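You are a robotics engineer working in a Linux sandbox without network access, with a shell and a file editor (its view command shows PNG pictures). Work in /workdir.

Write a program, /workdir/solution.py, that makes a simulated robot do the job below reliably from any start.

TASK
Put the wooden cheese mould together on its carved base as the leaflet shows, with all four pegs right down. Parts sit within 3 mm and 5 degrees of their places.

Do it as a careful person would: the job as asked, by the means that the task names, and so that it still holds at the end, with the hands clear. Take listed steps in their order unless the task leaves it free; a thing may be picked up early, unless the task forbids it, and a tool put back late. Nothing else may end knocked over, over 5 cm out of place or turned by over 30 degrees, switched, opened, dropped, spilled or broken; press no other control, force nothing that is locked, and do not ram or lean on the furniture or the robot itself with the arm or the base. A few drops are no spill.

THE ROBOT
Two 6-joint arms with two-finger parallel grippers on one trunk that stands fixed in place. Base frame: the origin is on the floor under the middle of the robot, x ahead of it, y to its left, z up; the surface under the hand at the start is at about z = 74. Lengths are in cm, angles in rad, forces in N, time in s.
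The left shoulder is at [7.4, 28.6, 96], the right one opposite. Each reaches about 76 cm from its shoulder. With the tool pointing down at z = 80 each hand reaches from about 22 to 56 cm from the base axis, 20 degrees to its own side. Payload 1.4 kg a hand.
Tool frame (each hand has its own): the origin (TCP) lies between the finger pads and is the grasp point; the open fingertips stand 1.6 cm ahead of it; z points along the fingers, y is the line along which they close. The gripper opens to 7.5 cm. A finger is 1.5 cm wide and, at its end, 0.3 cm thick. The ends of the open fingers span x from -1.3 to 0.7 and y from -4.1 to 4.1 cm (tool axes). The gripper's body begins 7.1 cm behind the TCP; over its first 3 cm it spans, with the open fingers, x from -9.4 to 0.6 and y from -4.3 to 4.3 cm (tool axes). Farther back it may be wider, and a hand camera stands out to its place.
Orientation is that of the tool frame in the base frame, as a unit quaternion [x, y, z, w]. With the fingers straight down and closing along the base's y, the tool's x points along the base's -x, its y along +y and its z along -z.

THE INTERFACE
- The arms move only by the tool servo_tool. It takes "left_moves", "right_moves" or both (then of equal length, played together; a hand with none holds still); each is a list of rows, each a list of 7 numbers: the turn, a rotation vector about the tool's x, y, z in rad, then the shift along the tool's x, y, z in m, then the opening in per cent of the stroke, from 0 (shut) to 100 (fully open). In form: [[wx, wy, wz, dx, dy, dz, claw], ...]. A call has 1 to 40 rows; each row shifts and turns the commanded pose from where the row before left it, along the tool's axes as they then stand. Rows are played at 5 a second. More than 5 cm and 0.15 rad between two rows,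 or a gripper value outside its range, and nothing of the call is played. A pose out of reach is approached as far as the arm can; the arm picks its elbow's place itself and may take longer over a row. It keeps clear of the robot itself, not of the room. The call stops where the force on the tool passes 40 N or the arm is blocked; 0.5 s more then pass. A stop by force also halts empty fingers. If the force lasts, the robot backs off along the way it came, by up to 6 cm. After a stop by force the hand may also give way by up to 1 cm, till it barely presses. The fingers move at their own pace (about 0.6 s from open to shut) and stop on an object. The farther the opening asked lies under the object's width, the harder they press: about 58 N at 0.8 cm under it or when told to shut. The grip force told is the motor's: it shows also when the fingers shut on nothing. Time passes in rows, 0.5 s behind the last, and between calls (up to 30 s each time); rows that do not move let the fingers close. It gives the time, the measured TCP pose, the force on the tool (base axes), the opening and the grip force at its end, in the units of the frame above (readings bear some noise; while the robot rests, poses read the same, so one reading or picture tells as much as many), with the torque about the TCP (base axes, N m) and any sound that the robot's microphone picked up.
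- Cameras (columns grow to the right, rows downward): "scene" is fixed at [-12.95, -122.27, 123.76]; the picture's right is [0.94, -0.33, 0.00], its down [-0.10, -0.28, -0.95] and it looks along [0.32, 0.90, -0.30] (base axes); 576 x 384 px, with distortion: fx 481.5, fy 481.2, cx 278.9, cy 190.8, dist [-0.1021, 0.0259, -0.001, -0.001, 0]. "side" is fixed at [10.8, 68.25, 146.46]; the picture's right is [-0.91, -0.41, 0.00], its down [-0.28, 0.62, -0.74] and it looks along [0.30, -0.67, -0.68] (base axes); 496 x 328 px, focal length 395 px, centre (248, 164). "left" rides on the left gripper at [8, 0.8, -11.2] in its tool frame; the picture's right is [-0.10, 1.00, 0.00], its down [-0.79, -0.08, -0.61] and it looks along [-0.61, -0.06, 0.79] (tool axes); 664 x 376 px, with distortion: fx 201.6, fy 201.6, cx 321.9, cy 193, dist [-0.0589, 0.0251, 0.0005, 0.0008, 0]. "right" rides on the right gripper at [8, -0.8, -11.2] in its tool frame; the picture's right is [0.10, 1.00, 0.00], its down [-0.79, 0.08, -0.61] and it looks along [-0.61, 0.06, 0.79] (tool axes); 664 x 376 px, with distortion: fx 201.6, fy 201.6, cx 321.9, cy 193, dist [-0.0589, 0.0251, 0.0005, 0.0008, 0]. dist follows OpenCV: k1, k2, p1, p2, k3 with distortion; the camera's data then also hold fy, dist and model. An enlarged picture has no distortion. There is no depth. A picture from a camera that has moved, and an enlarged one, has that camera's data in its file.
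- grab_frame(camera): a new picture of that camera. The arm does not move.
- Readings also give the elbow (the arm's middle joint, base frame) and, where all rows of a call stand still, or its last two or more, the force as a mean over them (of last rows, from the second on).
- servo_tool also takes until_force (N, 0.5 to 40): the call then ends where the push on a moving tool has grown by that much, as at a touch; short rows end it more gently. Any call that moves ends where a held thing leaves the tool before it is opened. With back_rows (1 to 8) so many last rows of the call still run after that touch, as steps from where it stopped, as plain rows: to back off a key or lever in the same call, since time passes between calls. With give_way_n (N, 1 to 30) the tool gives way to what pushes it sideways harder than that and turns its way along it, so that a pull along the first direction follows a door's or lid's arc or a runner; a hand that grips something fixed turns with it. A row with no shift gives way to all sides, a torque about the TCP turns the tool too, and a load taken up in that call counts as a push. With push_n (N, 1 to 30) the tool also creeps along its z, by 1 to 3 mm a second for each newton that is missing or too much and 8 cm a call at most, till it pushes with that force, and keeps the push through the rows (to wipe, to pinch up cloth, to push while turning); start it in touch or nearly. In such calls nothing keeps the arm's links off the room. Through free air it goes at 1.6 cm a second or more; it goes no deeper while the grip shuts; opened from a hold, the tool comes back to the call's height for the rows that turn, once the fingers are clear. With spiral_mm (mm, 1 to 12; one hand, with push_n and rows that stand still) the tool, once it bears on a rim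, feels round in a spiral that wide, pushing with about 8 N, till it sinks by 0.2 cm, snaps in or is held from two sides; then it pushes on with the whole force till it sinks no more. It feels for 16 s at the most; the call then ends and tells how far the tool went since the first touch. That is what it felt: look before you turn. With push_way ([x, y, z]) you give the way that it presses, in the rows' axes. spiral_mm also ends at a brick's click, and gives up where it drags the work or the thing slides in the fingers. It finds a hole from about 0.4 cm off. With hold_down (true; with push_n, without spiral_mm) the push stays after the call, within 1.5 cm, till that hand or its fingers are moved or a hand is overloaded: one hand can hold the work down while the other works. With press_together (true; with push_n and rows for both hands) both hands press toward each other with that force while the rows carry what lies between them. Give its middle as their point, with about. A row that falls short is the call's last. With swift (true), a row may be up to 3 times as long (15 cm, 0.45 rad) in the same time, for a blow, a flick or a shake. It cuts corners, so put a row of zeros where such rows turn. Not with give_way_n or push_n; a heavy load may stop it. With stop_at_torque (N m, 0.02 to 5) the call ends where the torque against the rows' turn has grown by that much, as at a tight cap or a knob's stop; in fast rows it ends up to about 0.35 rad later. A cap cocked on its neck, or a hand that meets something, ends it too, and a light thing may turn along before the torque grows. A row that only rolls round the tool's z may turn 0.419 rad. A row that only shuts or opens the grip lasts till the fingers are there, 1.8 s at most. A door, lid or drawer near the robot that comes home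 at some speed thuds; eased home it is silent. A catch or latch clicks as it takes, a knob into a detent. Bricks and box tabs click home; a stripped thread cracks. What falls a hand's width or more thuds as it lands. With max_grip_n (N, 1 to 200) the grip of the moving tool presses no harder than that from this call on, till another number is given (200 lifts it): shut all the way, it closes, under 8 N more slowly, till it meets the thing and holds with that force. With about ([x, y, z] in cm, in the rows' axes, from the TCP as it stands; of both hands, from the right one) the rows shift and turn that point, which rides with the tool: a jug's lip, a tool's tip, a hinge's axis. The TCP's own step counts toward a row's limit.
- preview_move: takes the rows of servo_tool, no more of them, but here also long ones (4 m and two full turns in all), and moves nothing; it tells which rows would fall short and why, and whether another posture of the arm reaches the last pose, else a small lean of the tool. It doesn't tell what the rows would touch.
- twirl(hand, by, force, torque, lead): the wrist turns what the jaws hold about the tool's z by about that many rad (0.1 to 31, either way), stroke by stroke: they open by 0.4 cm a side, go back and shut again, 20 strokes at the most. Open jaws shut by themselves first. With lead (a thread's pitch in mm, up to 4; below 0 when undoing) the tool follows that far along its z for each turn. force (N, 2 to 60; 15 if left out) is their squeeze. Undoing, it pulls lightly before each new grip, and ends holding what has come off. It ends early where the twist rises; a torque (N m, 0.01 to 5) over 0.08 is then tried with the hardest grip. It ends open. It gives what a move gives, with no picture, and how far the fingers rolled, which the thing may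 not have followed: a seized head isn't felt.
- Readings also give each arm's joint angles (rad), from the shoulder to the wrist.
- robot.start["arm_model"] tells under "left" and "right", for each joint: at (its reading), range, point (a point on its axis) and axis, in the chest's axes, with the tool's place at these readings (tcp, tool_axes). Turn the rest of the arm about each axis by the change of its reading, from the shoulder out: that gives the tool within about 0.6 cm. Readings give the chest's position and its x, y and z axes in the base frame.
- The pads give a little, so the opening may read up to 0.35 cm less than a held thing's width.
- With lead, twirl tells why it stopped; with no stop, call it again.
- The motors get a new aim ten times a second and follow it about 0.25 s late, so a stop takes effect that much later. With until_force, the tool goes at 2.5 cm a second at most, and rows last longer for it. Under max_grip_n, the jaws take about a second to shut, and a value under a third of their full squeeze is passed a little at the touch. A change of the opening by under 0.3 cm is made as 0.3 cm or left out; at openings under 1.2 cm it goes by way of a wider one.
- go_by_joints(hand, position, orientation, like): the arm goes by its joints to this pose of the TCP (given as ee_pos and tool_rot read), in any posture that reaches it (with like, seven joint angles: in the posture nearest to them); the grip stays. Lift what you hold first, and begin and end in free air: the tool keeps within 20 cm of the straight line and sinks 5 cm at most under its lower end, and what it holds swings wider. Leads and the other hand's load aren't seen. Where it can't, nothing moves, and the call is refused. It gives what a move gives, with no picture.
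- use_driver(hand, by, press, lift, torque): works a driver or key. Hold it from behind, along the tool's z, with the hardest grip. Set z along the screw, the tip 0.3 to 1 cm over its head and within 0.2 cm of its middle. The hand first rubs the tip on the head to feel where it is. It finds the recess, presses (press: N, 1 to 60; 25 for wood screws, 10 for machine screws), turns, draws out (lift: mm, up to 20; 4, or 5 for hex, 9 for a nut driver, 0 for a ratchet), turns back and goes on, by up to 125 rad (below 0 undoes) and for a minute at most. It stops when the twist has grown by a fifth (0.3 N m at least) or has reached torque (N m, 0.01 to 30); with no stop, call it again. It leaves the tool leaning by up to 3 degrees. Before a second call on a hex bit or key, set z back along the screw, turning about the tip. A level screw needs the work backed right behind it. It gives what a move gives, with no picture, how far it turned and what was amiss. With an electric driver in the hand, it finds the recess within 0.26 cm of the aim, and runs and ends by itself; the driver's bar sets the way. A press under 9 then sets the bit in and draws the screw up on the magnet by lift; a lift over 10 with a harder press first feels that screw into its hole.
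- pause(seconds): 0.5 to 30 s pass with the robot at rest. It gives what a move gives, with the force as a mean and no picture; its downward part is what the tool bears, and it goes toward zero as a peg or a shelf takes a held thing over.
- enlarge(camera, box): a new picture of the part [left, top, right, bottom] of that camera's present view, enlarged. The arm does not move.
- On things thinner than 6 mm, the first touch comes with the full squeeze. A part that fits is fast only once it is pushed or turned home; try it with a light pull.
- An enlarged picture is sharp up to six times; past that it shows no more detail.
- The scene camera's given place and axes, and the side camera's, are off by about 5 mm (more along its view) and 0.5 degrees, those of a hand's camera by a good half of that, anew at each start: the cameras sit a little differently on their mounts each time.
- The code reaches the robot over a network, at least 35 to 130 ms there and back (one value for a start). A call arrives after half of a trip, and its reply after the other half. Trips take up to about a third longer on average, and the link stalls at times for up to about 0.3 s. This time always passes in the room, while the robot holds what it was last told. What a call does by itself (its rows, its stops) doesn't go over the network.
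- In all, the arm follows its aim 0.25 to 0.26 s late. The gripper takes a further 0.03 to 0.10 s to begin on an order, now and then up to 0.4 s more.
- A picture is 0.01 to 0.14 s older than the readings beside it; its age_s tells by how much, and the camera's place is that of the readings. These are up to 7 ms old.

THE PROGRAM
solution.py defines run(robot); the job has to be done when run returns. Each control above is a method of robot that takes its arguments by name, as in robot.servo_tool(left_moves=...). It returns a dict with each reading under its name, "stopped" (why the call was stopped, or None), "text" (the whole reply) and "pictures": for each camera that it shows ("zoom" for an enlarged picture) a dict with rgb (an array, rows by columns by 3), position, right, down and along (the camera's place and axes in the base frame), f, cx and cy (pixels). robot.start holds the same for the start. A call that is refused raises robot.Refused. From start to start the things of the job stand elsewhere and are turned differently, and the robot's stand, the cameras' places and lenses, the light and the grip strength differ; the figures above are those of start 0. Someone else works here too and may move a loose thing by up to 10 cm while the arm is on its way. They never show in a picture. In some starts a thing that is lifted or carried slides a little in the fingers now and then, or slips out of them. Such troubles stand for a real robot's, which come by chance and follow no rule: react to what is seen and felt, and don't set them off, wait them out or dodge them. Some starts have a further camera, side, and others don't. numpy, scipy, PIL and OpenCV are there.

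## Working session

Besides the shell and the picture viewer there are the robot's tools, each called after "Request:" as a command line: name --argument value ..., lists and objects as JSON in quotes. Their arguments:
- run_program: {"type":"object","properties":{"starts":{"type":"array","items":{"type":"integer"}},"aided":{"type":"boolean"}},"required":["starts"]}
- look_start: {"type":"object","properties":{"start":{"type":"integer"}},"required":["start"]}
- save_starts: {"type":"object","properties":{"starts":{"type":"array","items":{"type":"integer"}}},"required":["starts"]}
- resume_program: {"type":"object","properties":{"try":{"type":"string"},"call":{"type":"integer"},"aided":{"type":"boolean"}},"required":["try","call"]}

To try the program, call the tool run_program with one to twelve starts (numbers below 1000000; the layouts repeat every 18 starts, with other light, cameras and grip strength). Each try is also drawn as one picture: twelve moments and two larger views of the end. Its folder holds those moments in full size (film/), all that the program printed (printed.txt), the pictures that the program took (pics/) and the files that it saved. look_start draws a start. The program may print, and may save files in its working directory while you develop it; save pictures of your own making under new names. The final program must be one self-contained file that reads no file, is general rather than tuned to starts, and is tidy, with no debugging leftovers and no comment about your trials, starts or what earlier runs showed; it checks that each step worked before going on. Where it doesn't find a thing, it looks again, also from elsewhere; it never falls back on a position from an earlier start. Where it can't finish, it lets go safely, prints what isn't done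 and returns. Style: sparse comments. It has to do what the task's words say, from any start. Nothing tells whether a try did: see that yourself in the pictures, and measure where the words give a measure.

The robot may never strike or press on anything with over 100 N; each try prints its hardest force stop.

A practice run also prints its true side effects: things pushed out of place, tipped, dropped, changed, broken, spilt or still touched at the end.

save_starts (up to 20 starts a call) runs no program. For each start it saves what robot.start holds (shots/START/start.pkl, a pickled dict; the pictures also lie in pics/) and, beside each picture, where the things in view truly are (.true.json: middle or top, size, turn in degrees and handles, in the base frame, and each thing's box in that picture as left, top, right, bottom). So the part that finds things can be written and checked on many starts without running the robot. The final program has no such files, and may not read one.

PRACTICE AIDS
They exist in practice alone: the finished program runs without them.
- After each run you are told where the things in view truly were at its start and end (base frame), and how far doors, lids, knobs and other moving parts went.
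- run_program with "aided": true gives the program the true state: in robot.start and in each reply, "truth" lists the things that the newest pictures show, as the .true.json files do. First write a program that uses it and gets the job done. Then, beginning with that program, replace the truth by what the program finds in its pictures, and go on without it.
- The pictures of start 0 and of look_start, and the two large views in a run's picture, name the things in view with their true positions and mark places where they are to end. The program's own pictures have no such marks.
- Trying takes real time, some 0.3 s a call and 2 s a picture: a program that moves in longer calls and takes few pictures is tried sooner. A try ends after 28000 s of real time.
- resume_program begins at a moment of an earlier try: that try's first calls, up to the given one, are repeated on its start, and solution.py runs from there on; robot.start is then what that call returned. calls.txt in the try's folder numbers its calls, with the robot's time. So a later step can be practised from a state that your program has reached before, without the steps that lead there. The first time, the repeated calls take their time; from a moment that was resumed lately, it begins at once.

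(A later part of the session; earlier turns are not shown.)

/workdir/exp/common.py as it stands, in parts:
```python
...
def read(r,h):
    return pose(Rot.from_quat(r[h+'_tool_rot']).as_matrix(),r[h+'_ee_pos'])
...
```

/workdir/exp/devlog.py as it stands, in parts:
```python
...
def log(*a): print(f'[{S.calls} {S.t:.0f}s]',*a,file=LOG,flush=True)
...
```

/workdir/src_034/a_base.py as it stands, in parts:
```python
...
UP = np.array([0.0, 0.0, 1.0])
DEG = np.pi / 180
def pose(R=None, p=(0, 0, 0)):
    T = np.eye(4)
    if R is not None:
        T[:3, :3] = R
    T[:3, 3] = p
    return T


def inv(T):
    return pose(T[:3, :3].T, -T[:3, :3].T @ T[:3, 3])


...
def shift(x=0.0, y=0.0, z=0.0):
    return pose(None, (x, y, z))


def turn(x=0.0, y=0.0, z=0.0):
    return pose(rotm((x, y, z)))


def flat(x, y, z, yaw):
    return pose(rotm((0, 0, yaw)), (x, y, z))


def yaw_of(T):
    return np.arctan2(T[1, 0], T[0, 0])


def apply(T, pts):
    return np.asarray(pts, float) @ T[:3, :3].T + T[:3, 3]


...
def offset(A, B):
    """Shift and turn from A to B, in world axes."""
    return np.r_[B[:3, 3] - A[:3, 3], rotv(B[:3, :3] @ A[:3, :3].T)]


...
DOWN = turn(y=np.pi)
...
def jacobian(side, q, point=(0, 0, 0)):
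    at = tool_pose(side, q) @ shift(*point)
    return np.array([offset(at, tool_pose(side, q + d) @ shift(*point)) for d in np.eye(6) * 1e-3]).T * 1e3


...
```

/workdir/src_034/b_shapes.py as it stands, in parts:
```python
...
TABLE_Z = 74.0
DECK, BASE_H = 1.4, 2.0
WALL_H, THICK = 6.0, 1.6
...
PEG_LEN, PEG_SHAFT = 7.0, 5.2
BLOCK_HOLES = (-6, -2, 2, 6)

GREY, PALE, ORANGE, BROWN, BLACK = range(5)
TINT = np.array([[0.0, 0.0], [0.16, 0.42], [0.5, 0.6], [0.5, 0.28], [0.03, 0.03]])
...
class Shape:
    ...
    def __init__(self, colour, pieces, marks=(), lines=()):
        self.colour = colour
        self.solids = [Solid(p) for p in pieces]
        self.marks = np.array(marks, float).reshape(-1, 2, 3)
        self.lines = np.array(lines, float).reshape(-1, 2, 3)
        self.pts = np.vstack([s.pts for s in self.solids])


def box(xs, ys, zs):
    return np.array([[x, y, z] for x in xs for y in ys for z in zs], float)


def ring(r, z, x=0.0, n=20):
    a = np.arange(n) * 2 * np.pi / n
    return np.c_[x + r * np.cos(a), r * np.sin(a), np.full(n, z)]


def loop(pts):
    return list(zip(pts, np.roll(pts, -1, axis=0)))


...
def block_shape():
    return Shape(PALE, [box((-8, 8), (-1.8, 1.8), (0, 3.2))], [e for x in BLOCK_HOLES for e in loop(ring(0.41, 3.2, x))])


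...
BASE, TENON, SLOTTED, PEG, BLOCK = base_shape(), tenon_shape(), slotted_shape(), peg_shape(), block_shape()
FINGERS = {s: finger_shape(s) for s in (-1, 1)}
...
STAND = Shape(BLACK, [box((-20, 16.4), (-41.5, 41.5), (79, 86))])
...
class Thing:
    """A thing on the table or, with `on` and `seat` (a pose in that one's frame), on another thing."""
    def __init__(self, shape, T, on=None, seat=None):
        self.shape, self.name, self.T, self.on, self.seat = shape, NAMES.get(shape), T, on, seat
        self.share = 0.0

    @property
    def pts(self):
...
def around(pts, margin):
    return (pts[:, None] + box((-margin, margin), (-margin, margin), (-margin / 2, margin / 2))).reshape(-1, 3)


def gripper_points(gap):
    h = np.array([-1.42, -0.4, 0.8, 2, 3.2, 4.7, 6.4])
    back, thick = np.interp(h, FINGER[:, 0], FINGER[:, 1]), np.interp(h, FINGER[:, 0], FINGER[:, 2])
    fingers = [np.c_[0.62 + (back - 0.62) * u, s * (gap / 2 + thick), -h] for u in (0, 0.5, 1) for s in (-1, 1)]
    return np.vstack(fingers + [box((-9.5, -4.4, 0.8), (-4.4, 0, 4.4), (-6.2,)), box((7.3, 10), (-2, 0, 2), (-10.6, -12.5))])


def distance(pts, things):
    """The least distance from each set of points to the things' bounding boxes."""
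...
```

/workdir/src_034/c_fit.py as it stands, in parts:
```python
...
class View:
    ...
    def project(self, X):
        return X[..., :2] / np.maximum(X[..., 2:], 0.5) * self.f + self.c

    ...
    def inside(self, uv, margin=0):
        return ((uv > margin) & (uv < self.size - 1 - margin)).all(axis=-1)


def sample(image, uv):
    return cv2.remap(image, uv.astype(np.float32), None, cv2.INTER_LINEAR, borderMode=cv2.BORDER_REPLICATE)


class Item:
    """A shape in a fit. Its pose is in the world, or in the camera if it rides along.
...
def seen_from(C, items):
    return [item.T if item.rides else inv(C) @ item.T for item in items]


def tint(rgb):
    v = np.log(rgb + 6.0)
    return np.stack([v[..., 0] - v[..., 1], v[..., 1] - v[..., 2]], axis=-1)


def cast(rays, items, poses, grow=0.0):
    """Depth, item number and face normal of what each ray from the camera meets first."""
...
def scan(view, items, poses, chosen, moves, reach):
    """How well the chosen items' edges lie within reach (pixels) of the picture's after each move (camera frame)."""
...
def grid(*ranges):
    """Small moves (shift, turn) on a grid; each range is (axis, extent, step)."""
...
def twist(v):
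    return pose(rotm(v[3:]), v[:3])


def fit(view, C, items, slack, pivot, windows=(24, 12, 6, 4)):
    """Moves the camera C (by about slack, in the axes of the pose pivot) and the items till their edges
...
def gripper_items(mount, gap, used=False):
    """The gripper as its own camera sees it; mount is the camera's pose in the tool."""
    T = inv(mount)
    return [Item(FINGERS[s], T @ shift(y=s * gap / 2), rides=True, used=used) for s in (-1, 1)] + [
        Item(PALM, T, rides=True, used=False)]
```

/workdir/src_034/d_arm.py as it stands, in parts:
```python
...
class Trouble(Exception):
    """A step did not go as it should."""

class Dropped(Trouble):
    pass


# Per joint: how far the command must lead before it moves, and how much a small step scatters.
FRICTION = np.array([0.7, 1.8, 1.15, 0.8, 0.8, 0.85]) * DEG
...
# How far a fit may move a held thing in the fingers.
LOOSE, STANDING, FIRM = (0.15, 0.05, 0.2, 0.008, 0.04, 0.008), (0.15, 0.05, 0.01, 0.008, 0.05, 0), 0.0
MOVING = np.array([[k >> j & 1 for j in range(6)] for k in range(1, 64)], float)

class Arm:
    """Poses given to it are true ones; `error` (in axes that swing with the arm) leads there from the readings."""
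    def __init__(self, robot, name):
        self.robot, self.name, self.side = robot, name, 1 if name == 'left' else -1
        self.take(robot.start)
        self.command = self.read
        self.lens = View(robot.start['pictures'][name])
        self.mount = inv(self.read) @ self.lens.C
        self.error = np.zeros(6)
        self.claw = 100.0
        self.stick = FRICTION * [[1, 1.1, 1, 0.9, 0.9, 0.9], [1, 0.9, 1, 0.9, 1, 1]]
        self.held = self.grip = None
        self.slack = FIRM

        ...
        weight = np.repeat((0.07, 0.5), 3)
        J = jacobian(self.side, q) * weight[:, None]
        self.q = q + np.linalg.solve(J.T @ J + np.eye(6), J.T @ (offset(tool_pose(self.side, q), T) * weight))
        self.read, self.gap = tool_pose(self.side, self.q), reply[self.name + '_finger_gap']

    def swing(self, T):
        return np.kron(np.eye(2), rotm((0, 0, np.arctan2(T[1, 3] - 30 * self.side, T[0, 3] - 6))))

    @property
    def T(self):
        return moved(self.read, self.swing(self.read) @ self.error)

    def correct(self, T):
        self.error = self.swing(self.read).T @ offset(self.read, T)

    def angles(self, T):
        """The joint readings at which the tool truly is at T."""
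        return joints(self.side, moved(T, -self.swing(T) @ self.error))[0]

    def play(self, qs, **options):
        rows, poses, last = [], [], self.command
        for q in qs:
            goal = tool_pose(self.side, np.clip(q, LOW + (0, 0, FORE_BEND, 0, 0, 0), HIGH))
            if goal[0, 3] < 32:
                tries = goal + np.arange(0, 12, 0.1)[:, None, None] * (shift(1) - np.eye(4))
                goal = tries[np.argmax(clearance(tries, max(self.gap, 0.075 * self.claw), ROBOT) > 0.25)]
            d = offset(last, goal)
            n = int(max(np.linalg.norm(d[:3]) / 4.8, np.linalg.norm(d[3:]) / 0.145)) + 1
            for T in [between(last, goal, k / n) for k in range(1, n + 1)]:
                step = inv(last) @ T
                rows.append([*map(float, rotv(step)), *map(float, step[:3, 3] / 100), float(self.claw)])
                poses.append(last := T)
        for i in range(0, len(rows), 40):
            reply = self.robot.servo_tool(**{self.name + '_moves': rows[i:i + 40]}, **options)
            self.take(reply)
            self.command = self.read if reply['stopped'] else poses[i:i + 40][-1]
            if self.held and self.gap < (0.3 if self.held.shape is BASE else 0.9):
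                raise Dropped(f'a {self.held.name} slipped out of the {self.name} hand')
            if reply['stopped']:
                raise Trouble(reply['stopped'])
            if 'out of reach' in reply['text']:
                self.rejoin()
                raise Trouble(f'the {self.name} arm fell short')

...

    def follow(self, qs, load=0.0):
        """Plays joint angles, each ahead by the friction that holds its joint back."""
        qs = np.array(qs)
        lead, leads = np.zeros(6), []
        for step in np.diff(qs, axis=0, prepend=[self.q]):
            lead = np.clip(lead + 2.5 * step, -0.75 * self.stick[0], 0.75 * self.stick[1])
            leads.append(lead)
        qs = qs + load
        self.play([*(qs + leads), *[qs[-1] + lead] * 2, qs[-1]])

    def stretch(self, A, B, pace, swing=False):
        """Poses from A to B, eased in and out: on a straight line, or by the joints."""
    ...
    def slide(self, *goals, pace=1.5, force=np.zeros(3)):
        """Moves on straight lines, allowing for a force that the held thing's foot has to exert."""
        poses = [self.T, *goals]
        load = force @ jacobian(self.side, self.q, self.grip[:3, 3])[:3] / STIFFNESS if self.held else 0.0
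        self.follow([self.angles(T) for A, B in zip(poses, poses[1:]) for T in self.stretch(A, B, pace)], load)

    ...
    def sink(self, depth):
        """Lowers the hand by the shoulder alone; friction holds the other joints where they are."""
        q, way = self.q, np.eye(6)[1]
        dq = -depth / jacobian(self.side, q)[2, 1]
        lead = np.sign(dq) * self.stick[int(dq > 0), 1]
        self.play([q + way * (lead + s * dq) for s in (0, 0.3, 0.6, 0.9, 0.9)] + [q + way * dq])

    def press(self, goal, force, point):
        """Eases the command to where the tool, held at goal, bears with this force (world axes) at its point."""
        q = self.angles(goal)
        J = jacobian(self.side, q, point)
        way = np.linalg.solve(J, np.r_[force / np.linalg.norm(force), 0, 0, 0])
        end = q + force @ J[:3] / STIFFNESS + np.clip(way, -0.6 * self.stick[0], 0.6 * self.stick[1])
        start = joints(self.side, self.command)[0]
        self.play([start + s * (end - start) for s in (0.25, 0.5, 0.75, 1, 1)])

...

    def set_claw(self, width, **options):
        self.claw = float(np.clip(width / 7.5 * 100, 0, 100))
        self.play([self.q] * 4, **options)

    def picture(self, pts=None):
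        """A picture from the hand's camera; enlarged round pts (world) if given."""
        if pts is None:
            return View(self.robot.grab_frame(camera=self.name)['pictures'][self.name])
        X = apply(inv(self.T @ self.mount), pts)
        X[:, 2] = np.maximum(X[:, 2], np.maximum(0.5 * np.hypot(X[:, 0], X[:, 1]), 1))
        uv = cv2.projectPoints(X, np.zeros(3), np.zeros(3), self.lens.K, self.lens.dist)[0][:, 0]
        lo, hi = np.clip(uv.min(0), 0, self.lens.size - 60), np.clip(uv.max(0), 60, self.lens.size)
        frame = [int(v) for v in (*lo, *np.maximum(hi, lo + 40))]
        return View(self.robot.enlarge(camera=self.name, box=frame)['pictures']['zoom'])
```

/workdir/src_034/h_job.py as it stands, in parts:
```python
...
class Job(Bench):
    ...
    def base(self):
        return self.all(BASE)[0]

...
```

```bash
cd /workdir && python3 - <<'E'
import re
def sub(f,a,b,n=1):
    s=open(f).read();assert s.count(a)>=1,(f,a);open(f,'w').write(s.replace(a,b) if n==0 else s.replace(a,b,n))
f='src/b_shapes.py'
sub(f,"""        self.share = 0.0

""","""        self.share, self.mends = np.nan, 0

    @property
    def middle(self):
        return apply(self.T, self.shape.middle)

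""")
sub(f,"""        self.pts = np.vstack([s.pts for s in self.solids])
""","""        self.pts = np.vstack([s.pts for s in self.solids])
        self.middle = (self.pts.min(0) + self.pts.max(0)) / 2
""")
f='src/d_arm.py'
sub(f,'''class Dropped(Trouble):
    pass


''','')
sub(f,"""LOOSE, STANDING, FIRM = (0.15, 0.05, 0.2, 0.008, 0.04, 0.008), (0.15, 0.05, 0.01, 0.008, 0.05, 0), 0.0
""","""LOOSE, FIRM = (0.15, 0.05, 0.2, 0.008, 0.04, 0.008), 0.0
ON_TIP, ON_EDGE = (0.15, 0.05, 0.01, 0.008, 0.05, 0), (0.25, 0.06, 0.01, 0.012, 0.002, 0.015)
""")
sub(f,"self.held = self.grip = None","self.held = self.grip = self.seat = None")
sub(f,"""            if self.held and self.gap < (0.3 if self.held.shape is BASE else 0.9):
                raise Dropped(f'a {self.held.name} slipped out of the {self.name} hand')
""","""            if self.held and not self.claw and self.gap < (0.3 if self.held.shape is BASE else 0.9):
                part, self.held = self.held, None
                raise Trouble(f'a {part.name} slipped out of the {self.name} hand')
""")
sub(f,'''    def press(self, goal, force, point):
        """Eases the command to where the tool, held at goal, bears with this force (world axes) at its point."""
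        q = self.angles(goal)
        J = jacobian(self.side, q, point)
''','''    def rise(self, height):
        top = self.T[2, 3] + height
        for _ in range(4):
            if top - self.T[2, 3] > 0.3:
                self.sink(self.T[2, 3] - top)

    def press(self, goal, newtons):
        """Eases the command to where the tool, held at goal, bears down so hard with the held thing's foot."""
        q, force = self.angles(goal), -newtons * UP
        J = jacobian(self.side, q, self.grip[:3, 3])
''')
sub(f,"np.r_[force / np.linalg.norm(force), 0, 0, 0])","np.r_[-UP, 0, 0, 0])")
sub(f,'''    def set_claw(self, width, **options):
        self.claw = float(np.clip(width / 7.5 * 100, 0, 100))
        self.play([self.q] * 4, **options)
''','''    def set_claw(self, width):
        self.claw = float(np.clip(width / 7.5 * 100, 0, 100))
        self.play([self.q] * 4)
''')
sub(f,"def play(self, qs, **options):","def play(self, qs):")
sub(f,"rows[i:i + 40]}, **options)","rows[i:i + 40]})")
sub(f,'''    def correct(self, T):''','''    @property
    def camera(self):
        return self.T @ self.mount

    @property
    def load(self):
        """The held thing's pose."""
        return self.T @ self.grip

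    def correct(self, T):''')
sub(f,"X = apply(inv(self.T @ self.mount), pts)","X = apply(inv(self.camera), pts)")
sub(f,"def follow(self, qs, load=0.0):","def follow(self, qs, strain=0.0):")
sub(f,"qs = qs + load","qs = qs + strain")
sub(f,"        load = force @","        strain = force @")
sub(f,"pace)], load)","pace)], strain)")
E
cat > src/e_world.py <<'E'


# ---------------------------------------------------------------- keeping track of things

# Shifts and turns in a thing's own axes: its play in a seat, the same when it may have ridden up,
# and how much of a measured offset it keeps.
PLAY = {TENON: (0.4, 0.08, 0.1, 0.015, 0.012, 0.012), SLOTTED: (0.15, 0.4, 0.05, 0.02, 0.006, 0.03),
        PEG: (0.06, 0.06, 0.4, 0.02, 0.02, 0)}
ASKEW = {TENON: (0.4, 0.06, 0.25, 0.015, 0.04, 0.012), SLOTTED: (0.08, 0.4, 0.2, 0.03, 0.03, 0.03),
         PEG: (0.2, 0.06, 0.4, 0.03, 0.03, 0)}
KEEPS = {TENON: (1, 0.5, 0.3, 0.3, 0.3, 0.5), SLOTTED: (0.5, 1, 0.3, 0.3, 0.3, 1), PEG: (0.5, 0.5, 1, 0.5, 0.5, 0)}
STRAYS = {TENON: grid((0, 2.5, 0.1), (2, 0.6, 0.3)), SLOTTED: grid((1, 2.5, 0.1), (5, 0.1, 0.025)), PEG: grid((2, 3.5, 0.15))}
SLIPS = grid((0, 1.2, 0.2), (2, 2.2, 0.2), (4, 0.45, 0.025))


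class Bench:
    def __init__(self, robot):
        self.arms = [Arm(robot, 'left'), Arm(robot, 'right')]
        self.things = []

    def all(self, shape, on=...):
        return [t for t in self.things if t.shape is shape and on in (..., t.on)]

    def family(self, root):
        return [t for t in self.things if root in (t, t.on)]

    def scene(self, arm, anchor, play):
        """Items for a fit, those of self.things first."""
        items = []
        for t in self.things:
            if t is arm.held:
                items.append(Item(t.shape, inv(arm.mount) @ arm.grip, arm.slack, rides=True, pivot=inv(arm.grip)[:3, 3]))
            elif t.on is anchor:
                items.append(Item(t.shape, anchor.T @ t.seat @ twist(t.stray * KEEPS[t.shape]), play[t.shape]))
            else:
                items.append(Item(t.shape, t.T, used=t is anchor))
        return items + gripper_items(arm.mount, arm.gap) + [Item(STAND, np.eye(4), used=False)]

    def guesses(self, arm, view, anchor, doubt):
        """Camera poses from which the anchor would look as in the picture, likeliest first."""
        C, items = arm.camera, self.scene(arm, anchor, PLAY)
        step = 0.1 + 0.1 * doubt
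        moves = grid((0, doubt, step), (1, doubt, step), (2, 0.3 * doubt, 0.6), (5, 0.05 * doubt, step / 9))
        middle = shift(*anchor.middle)
        reach = np.clip(0.9 * step * view.f / np.linalg.norm(C[:3, 3] - anchor.middle), 2.5, 10)
        chosen = [k for k, item in enumerate(items) if item.used and not item.rides]
        score = scan(view, items, seen_from(C, items), chosen, inv(C) @ middle @ moves @ inv(middle) @ C, reach)
        score -= 0.02 * (moves[:, :2, 3] ** 2).sum(1) / doubt ** 2
        for _ in range(3):
            best = moves[score.argmax()]
            yield middle @ inv(best) @ inv(middle) @ C
            score[np.linalg.norm(moves[:, :2, 3] - best[:2, 3], axis=1) < 0.6] -= 1

    def match(self, arm, view, C, anchor, doubt, play=PLAY):
        """Fits the anchor, what sits on it and what the hand holds; gives the share of edges found, camera and items."""
        items = self.scene(arm, anchor, play)
        slack = (*[0.3 + 0.35 * doubt] * 2, 0.1 + 0.3 * doubt, *[0.005 + 0.01 * doubt] * 2, 0.03)
        windows = (max(12, int(view.f / 25)), max(10, int(view.f / 45)), 6, 4)[doubt < 2.5:]
        C = fit(view, C, items, slack, shift(*(C @ inv(arm.mount))[:3, 3]), windows)
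        poses, before, jumped = seen_from(C, items), [copy.copy(item) for item in items], []
        for k, (t, item) in enumerate(zip(self.things, items)):
            if item.used and t is not anchor and item.share < 0.9 and (arm.slack == LOOSE or not item.rides):
                moves = item.pivot @ (SLIPS if item.rides else STRAYS[t.shape]) @ inv(item.pivot)
                score = scan(view, items, poses, [k], poses[k] @ moves @ inv(poses[k]), max(3, view.f / 150))
                score -= 0.015 * np.linalg.norm(moves[:, :3, 3], axis=1)
                if score.max() > score[len(score) // 2] + 0.03:
                    item.T = item.T @ moves[score.argmax()]
                    jumped.append(k)
        if jumped:
            C = fit(view, C, items, slack, shift(*(C @ inv(arm.mount))[:3, 3]), windows[-3:])
            for k in jumped:
                if items[k].share < before[k].share + 0.06:
                    items[k] = before[k]
        fixed = [item for item in items if item.used and not item.rides]
        return sum(item.found for item in fixed) / (sum(item.seen for item in fixed) + 5), C, items

    def close_up(self, arm, anchor, doubt, region=None):
        region = np.vstack([t.pts for t in self.family(anchor)]) if region is None else region
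        if arm.held and np.linalg.norm(arm.T[:3, 3] - anchor.middle) < 22:
            region = np.vstack([region, apply(arm.load, arm.held.shape.pts)])
        return arm.picture(around(region, 0.8 + 0.8 * doubt))

    def look(self, arm, view, anchor, doubt=0.6, least=0.6, play=PLAY):
        """Measures the anchor, what sits on it and what the hand holds; tells whether the anchor was found.
        A difference along the table moves the things; one in height or tilt is the arm's."""
        fits = []
        for C in self.guesses(arm, view, anchor, doubt):
            fits.append(self.match(arm, view, C, anchor, doubt, play))
            if fits[-1][0] > 0.85:
                break
        share, C, items = max(fits, key=lambda f: f[0])
        if share < least:
            return False
        tool = C @ inv(arm.mount)
        along = flat(*arm.T[:2, 3], 0, -offset(arm.T, tool)[5]) @ shift(*-tool[:2, 3])
        arm.correct(along @ tool)
        for t, item in zip(self.things, items):
            if item.used:
                t.share = item.share if item.seen > 6 else np.nan
                if t is arm.held:
                    arm.grip = arm.mount @ item.T if t.share > 0.6 else arm.grip
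                    t.T = arm.load
                else:
                    t.T = along @ (item.T if t.share > 0.6 else t.T)
        return True

    def see(self, arm, anchor, doubt=0.6, region=None):
        """Looks, and looks again more widely where the anchor or the held thing is not as expected."""
        view = self.close_up(arm, anchor, doubt, region)
        if not self.look(arm, view, anchor, doubt, 0.72):
            view = self.close_up(arm, anchor, doubt + 2)
            if not self.look(arm, view, anchor, doubt + 2, 0.68):
                raise Trouble(f'the {anchor.name} is not where it was')
        if arm.held and arm.held.share < 0.65:
            arm.slack, view = LOOSE, self.close_up(arm, anchor, 1.5)
            self.look(arm, view, anchor)
            if arm.held.share < 0.45:
                raise Trouble(f'the {arm.held.name} has shifted in the {arm.name} hand')
        return view

    def calibrate(self, arm):
        """Finds where the fingers truly are in their camera's view."""
        view = arm.picture(apply(arm.T, box((-4, 1.5), (-5.2, 5.2), (-2, 2.5))))
        fingers = [Item(FINGERS[s], shift(y=s * arm.gap / 2)) for s in (-1, 1)]
        moves = grid((0, 0.8, 0.1), (1, 0.8, 0.1), (2, 0.9, 0.3))
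        mount = arm.mount @ inv(moves[scan(view, fingers, seen_from(arm.mount, fingers), [0, 1], moves, 6).argmax()])
        mount = fit(view, mount, fingers, (0.3, 0.3, 0.3, 0.003, 0.003, 0.003), mount, (12, 8, 6, 4))
        if min(f.share for f in fingers) > 0.5:
            arm.mount, arm.calibrated = mount, True

    def travel(self, arm, goal):
        """Up, over and down to the goal, above everything on the table."""
        body = np.vstack([gripper_points(arm.gap)] + ([apply(arm.grip, arm.held.shape.pts)] if arm.held else []))
        floor = max([81.5] + [t.pts[:, 2].max() for t in self.things if t is not arm.held]) + 2.8

        def raised(T):
            pts = apply(T, body)
            return shift(z=max(0, (np.interp(pts[:, 0], (18, 22), (max(floor, 88), floor)) - pts[:, 2]).max())) @ T

        A, B = raised(arm.T), raised(goal)
        path = arm.stretch(arm.T, A, 2) + [raised(T) for T in arm.stretch(A, B, 4, True)] + arm.stretch(B, goal, 2)
        arm.follow([arm.angles(T) for T in path])

    def park(self, arm):
        goal = flat(24, 44 * arm.side, 97, 0.6 * arm.side) @ DOWN
        if np.linalg.norm(arm.T[:3, 3] - goal[:3, 3]) > 4:
            self.travel(arm, goal)

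    def go(self, arm, goal):
        self.park(self.arms[arm.side > 0])
        self.travel(arm, goal)
E
cat > src/f_find.py <<'E'


# ---------------------------------------------------------------- finding things

ON_SIDE = shift(0, WALL_H / 2, THICK / 2) @ turn(x=np.pi / 2)
RESTS = {BASE: [np.eye(4)], BLOCK: [np.eye(4)], TENON: [np.eye(4), ON_SIDE], SLOTTED: [np.eye(4), ON_SIDE],
         PEG: [shift(-3.5, 0, 0.29) @ turn(y=84 * DEG)]}
# For the left hand: x, y, z, heading and tilt.
LOOKOUTS = [(41, 22, 101, 0, 6), (26, 22, 101, 0, 2), (38, 34, 100, -70, 0), (36, 6, 103, 0, 0), (36, 42, 101, 20, 5),
            (47, 12, 97, -20, 12), (27, 12, 100, -40, -10)]


def shades(view):
    return np.dstack([tint(view.soft), np.log(view.soft.mean(2) + 12)])


def table_shade(view, C):
    uv = view.project(apply(inv(C), box(np.arange(28, 62, 2), np.arange(-50, 51, 2), (TABLE_Z,))))
    return np.median(sample(shades(view), uv[view.inside(uv)][None])[0], axis=0)


def colours(view, C, grey, hiders):
    """Each pixel's colour; BLACK where the hiders are."""
    shade = shades(view) - grey
    colour = np.linalg.norm(shade[:, :, None, :2] - TINT[:BLACK], axis=3).argmin(2)
    colour[(colour == PALE) & (shade[..., 2] < -0.55)] = GREY
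    w, h = view.size // 4
    rays = view.rays(box(range(w), range(h), (0,))[:, :2] * 4 + 1.5)
    hidden = cast(rays, hiders, seen_from(C, hiders), 0.3)[1].reshape(w, h).T >= 0
    return np.where(cv2.resize(hidden.astype(np.uint8), colour.shape[::-1]), BLACK, colour)


def patches(colour, kinds):
    return cv2.morphologyEx(np.isin(colour, kinds).astype(np.uint8), cv2.MORPH_OPEN, np.ones((3, 3), np.uint8))


@functools.lru_cache(None)
def probes(shape):
    """Points spread over a shape's edges."""
    ends = np.vstack([s.pts[s.edges[:, :2]] for s in shape.solids])
    pts = np.vstack([ends[:, 0] + t * (ends[:, 1] - ends[:, 0]) for t in np.linspace(0, 1, 9)])
    chosen = [pts[0]]
    for _ in range(40):
        chosen.append(pts[np.linalg.norm(pts[:, None] - chosen, axis=2).min(1).argmax()])
    return np.array(chosen)


def candidates(view, C, colour, spots, thing, rest):
    """Poses over the spots in which a thing that rests so would fill a patch of its colour, and their misfit."""
    shape = thing.shape
    mask = patches(colour, (PALE, BROWN) if shape is BLOCK else shape.colour)
    inward = cv2.distanceTransform(mask, cv2.DIST_L2, 3) - cv2.distanceTransform(1 - mask, cv2.DIST_L2, 3)
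    hidden = patches(colour, (BLACK, PALE, BROWN) if shape is BASE else BLACK)

    def depths(pts):
        X = apply(inv(C), pts)
        uv = view.project(X)
        return sample(inward, uv) * X[..., 2] / view.f, (sample(hidden, uv) > 0) | ~view.inside(uv)

    pts = apply(rest, probes(shape))
    depth, unseen = depths(spots[:, None] + pts.mean(0))
    spots = spots[(depth[:, 0] > -0.5) | unseen[:, 0] & (shape is BASE)]
    if not len(spots):
        return
    yaws = yaw_of(thing.T) + np.arange(-90, 270 if shape is PEG else 90, 7.5) * DEG
    misfit = []
    for yaw in yaws:
        depth, unseen = depths(spots[:, None] + apply(turn(z=yaw), pts))
        outside = np.where(unseen, 0.35, np.clip(-depth, 0, 1.5)).mean(1)
        rim = np.sort(np.where(unseen, 1.0, np.clip(depth, 0, 2)), axis=1)[:, :len(pts) // 2].mean(1)
        misfit.append(outside + 0.4 * rim)
    misfit, best = np.min(misfit, axis=0), np.argmin(misfit, axis=0)
    for _ in range(3):
        k = misfit.argmin()
        if misfit[k] < (0.5 if shape is BASE else 0.3):
            yield misfit[k], flat(*spots[k], yaws[best[k]]) @ rest
        misfit[np.linalg.norm(spots - spots[k], axis=1) < 7] = 9


class Finder(Bench):
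    """`lost` holds the families (a thing and what sits on it) whose places are not known."""

    def __init__(self, robot):
        super().__init__(robot)
        self.base, self.block = Thing(BASE, np.eye(4)), Thing(BLOCK, np.eye(4))
        pegs = [Thing(PEG, seat, self.block, seat) for seat in BLOCK_SEATS]
        self.lost = [[self.base], [self.block, *pegs]] + [[Thing(shape, np.eye(4))] for shape in (TENON, SLOTTED) * 2]

    @contextlib.contextmanager
    def supposing(self, family, T):
        """Tries a lost family at T; it stays there if it is taken off the lost list meanwhile."""
        poses, move = [t.T for t in family], T @ inv(family[0].T)
        for t in family:
            t.T = move @ t.T
        self.things += family
        yield family[0]
        if family in self.lost:
            del self.things[-len(family):]
            for t, before in zip(family, poses):
                t.T = before

    def offers(self, arm, view, grey, spots):
        """Misfit, lost family and pose for the patches over these spots."""
        hiders = gripper_items(arm.mount, arm.gap) + [Item(t.shape, t.T) for t in self.things if t.on is self.base]
        colour = colours(view, arm.camera, grey, hiders)
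        if self.base in self.things:
            spots = spots + BASE_H * UP * (distance(spots[:, None] + UP, [self.base]) < 0)[:, None]
        for family in {f[0].shape: f for f in self.lost}.values():
            free = np.ones(len(spots), bool)
            for t in self.things:
                if not t.on and t is not self.base and t is not arm.held and PEG not in (t.shape, family[0].shape):
                    free &= np.linalg.norm(spots[:, :2] - t.middle[:2], axis=1) > (10 if t.shape is family[0].shape else 4.5)
            for rest in RESTS[family[0].shape] if free.any() else ():
                for misfit, T in candidates(view, arm.camera, colour, spots[free], family[0], rest):
                    yield misfit, family, T

    def identify(self, arm, grey, pts):
        """Zooms in on these points, and tells whether a lost thing was found there."""
        view, near = arm.picture(around(pts, 3.5)), np.arange(-4, 4.1, 0.5)
        fits = []
        for _, family, T in list(self.offers(arm, view, grey, box(pts[:, 0].mean() + near, pts[:, 1].mean() + near, (TABLE_Z,)))):
            with self.supposing(family, T) as root:
                fits.append((self.match(arm, view, next(self.guesses(arm, view, root, 2)), root, 3)[0], family, T))
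        share, family, T = max(fits, key=lambda f: f[0], default=(0, None, None))
        if share > 0.6:
            with self.supposing(family, T) as root:
                if self.look(arm, view, root, 3, 0.75):
                    self.lost.remove(family)
                    return True
        return False

    def search(self, arm):
        """Goes through the patches of wood in the hand's view, the likeliest first."""
        view, tried, misses = arm.picture(), [], 0
        grey = table_shade(view, arm.camera)
        if self.base in self.things and view.inside(view.project(apply(inv(arm.camera), self.base.pts))).mean() > 0.8:
            self.look(arm, self.close_up(arm, self.base, 4), self.base, 4, 0.75)
        spots = box(np.arange(14, 70), np.arange(-60, 61), (TABLE_Z,))
        spots = spots[np.linalg.norm(spots[:, :2] - arm.camera[:2, 3], axis=1) < 36]
        while self.lost and misses < 3:
            offers = [(misfit - 0.25 * (family[0] is self.base), apply(T, family[0].shape.pts))
                      for misfit, family, T in self.offers(arm, view, grey, spots)]
            offers = [(misfit, pts) for misfit, pts in offers
                      if all(np.linalg.norm(apply(arm.T, p) - pts.mean(0)) > 5 for p in tried)]
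            if not offers:
                break
            pts = min(offers, key=lambda offer: offer[0])[1]
            tried.append(apply(inv(arm.T), pts.mean(0)))
            misses += not self.identify(arm, grey, pts)

    def survey(self):
        """Finds anew everything that is not in a hand."""
        held = [arm.held for arm in self.arms if arm.held]
        self.lost += [self.family(t) for t in self.things if not t.on and t not in held]
        self.things = held
        for (x, y, z, heading, tilt), arm in itertools.product(LOOKOUTS, self.arms):
            if not self.lost and all(arm.calibrated for arm in self.arms):
                break
            self.go(arm, flat(x, y * arm.side, z, heading * arm.side * DEG) @ DOWN @ turn(y=-tilt * DEG))
            if not arm.calibrated and not arm.held:
                self.calibrate(arm)
            self.search(arm)
        if self.lost:
            raise Trouble('not found: ' + ', '.join(family[0].name for family in self.lost))
E
python3 - <<'E'
def sub(f,a,b,n=1):
    s=open(f).read();assert s.count(a)>=1,(f,a);open(f,'w').write(s.replace(a,b) if n==0 else s.replace(a,b,n))
sub('/workdir/src/b_shapes.py',"BLOCK_HOLES = (-6, -2, 2, 6)\n","BLOCK_SEATS = [shift(x, 0, 0.5) for x in (-6, -2, 2, 6)]\n")
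sub('/workdir/src/b_shapes.py',"[e for x in BLOCK_HOLES for e in loop(ring(0.41, 3.2, x))]","[e for T in BLOCK_SEATS for e in loop(ring(0.41, 3.2, T[0, 3]))]")
sub('/workdir/src/d_arm.py',"self.mount = inv(self.read) @ self.lens.C","self.mount, self.calibrated = inv(self.read) @ self.lens.C, False")
E
```

```text
(no output)
```

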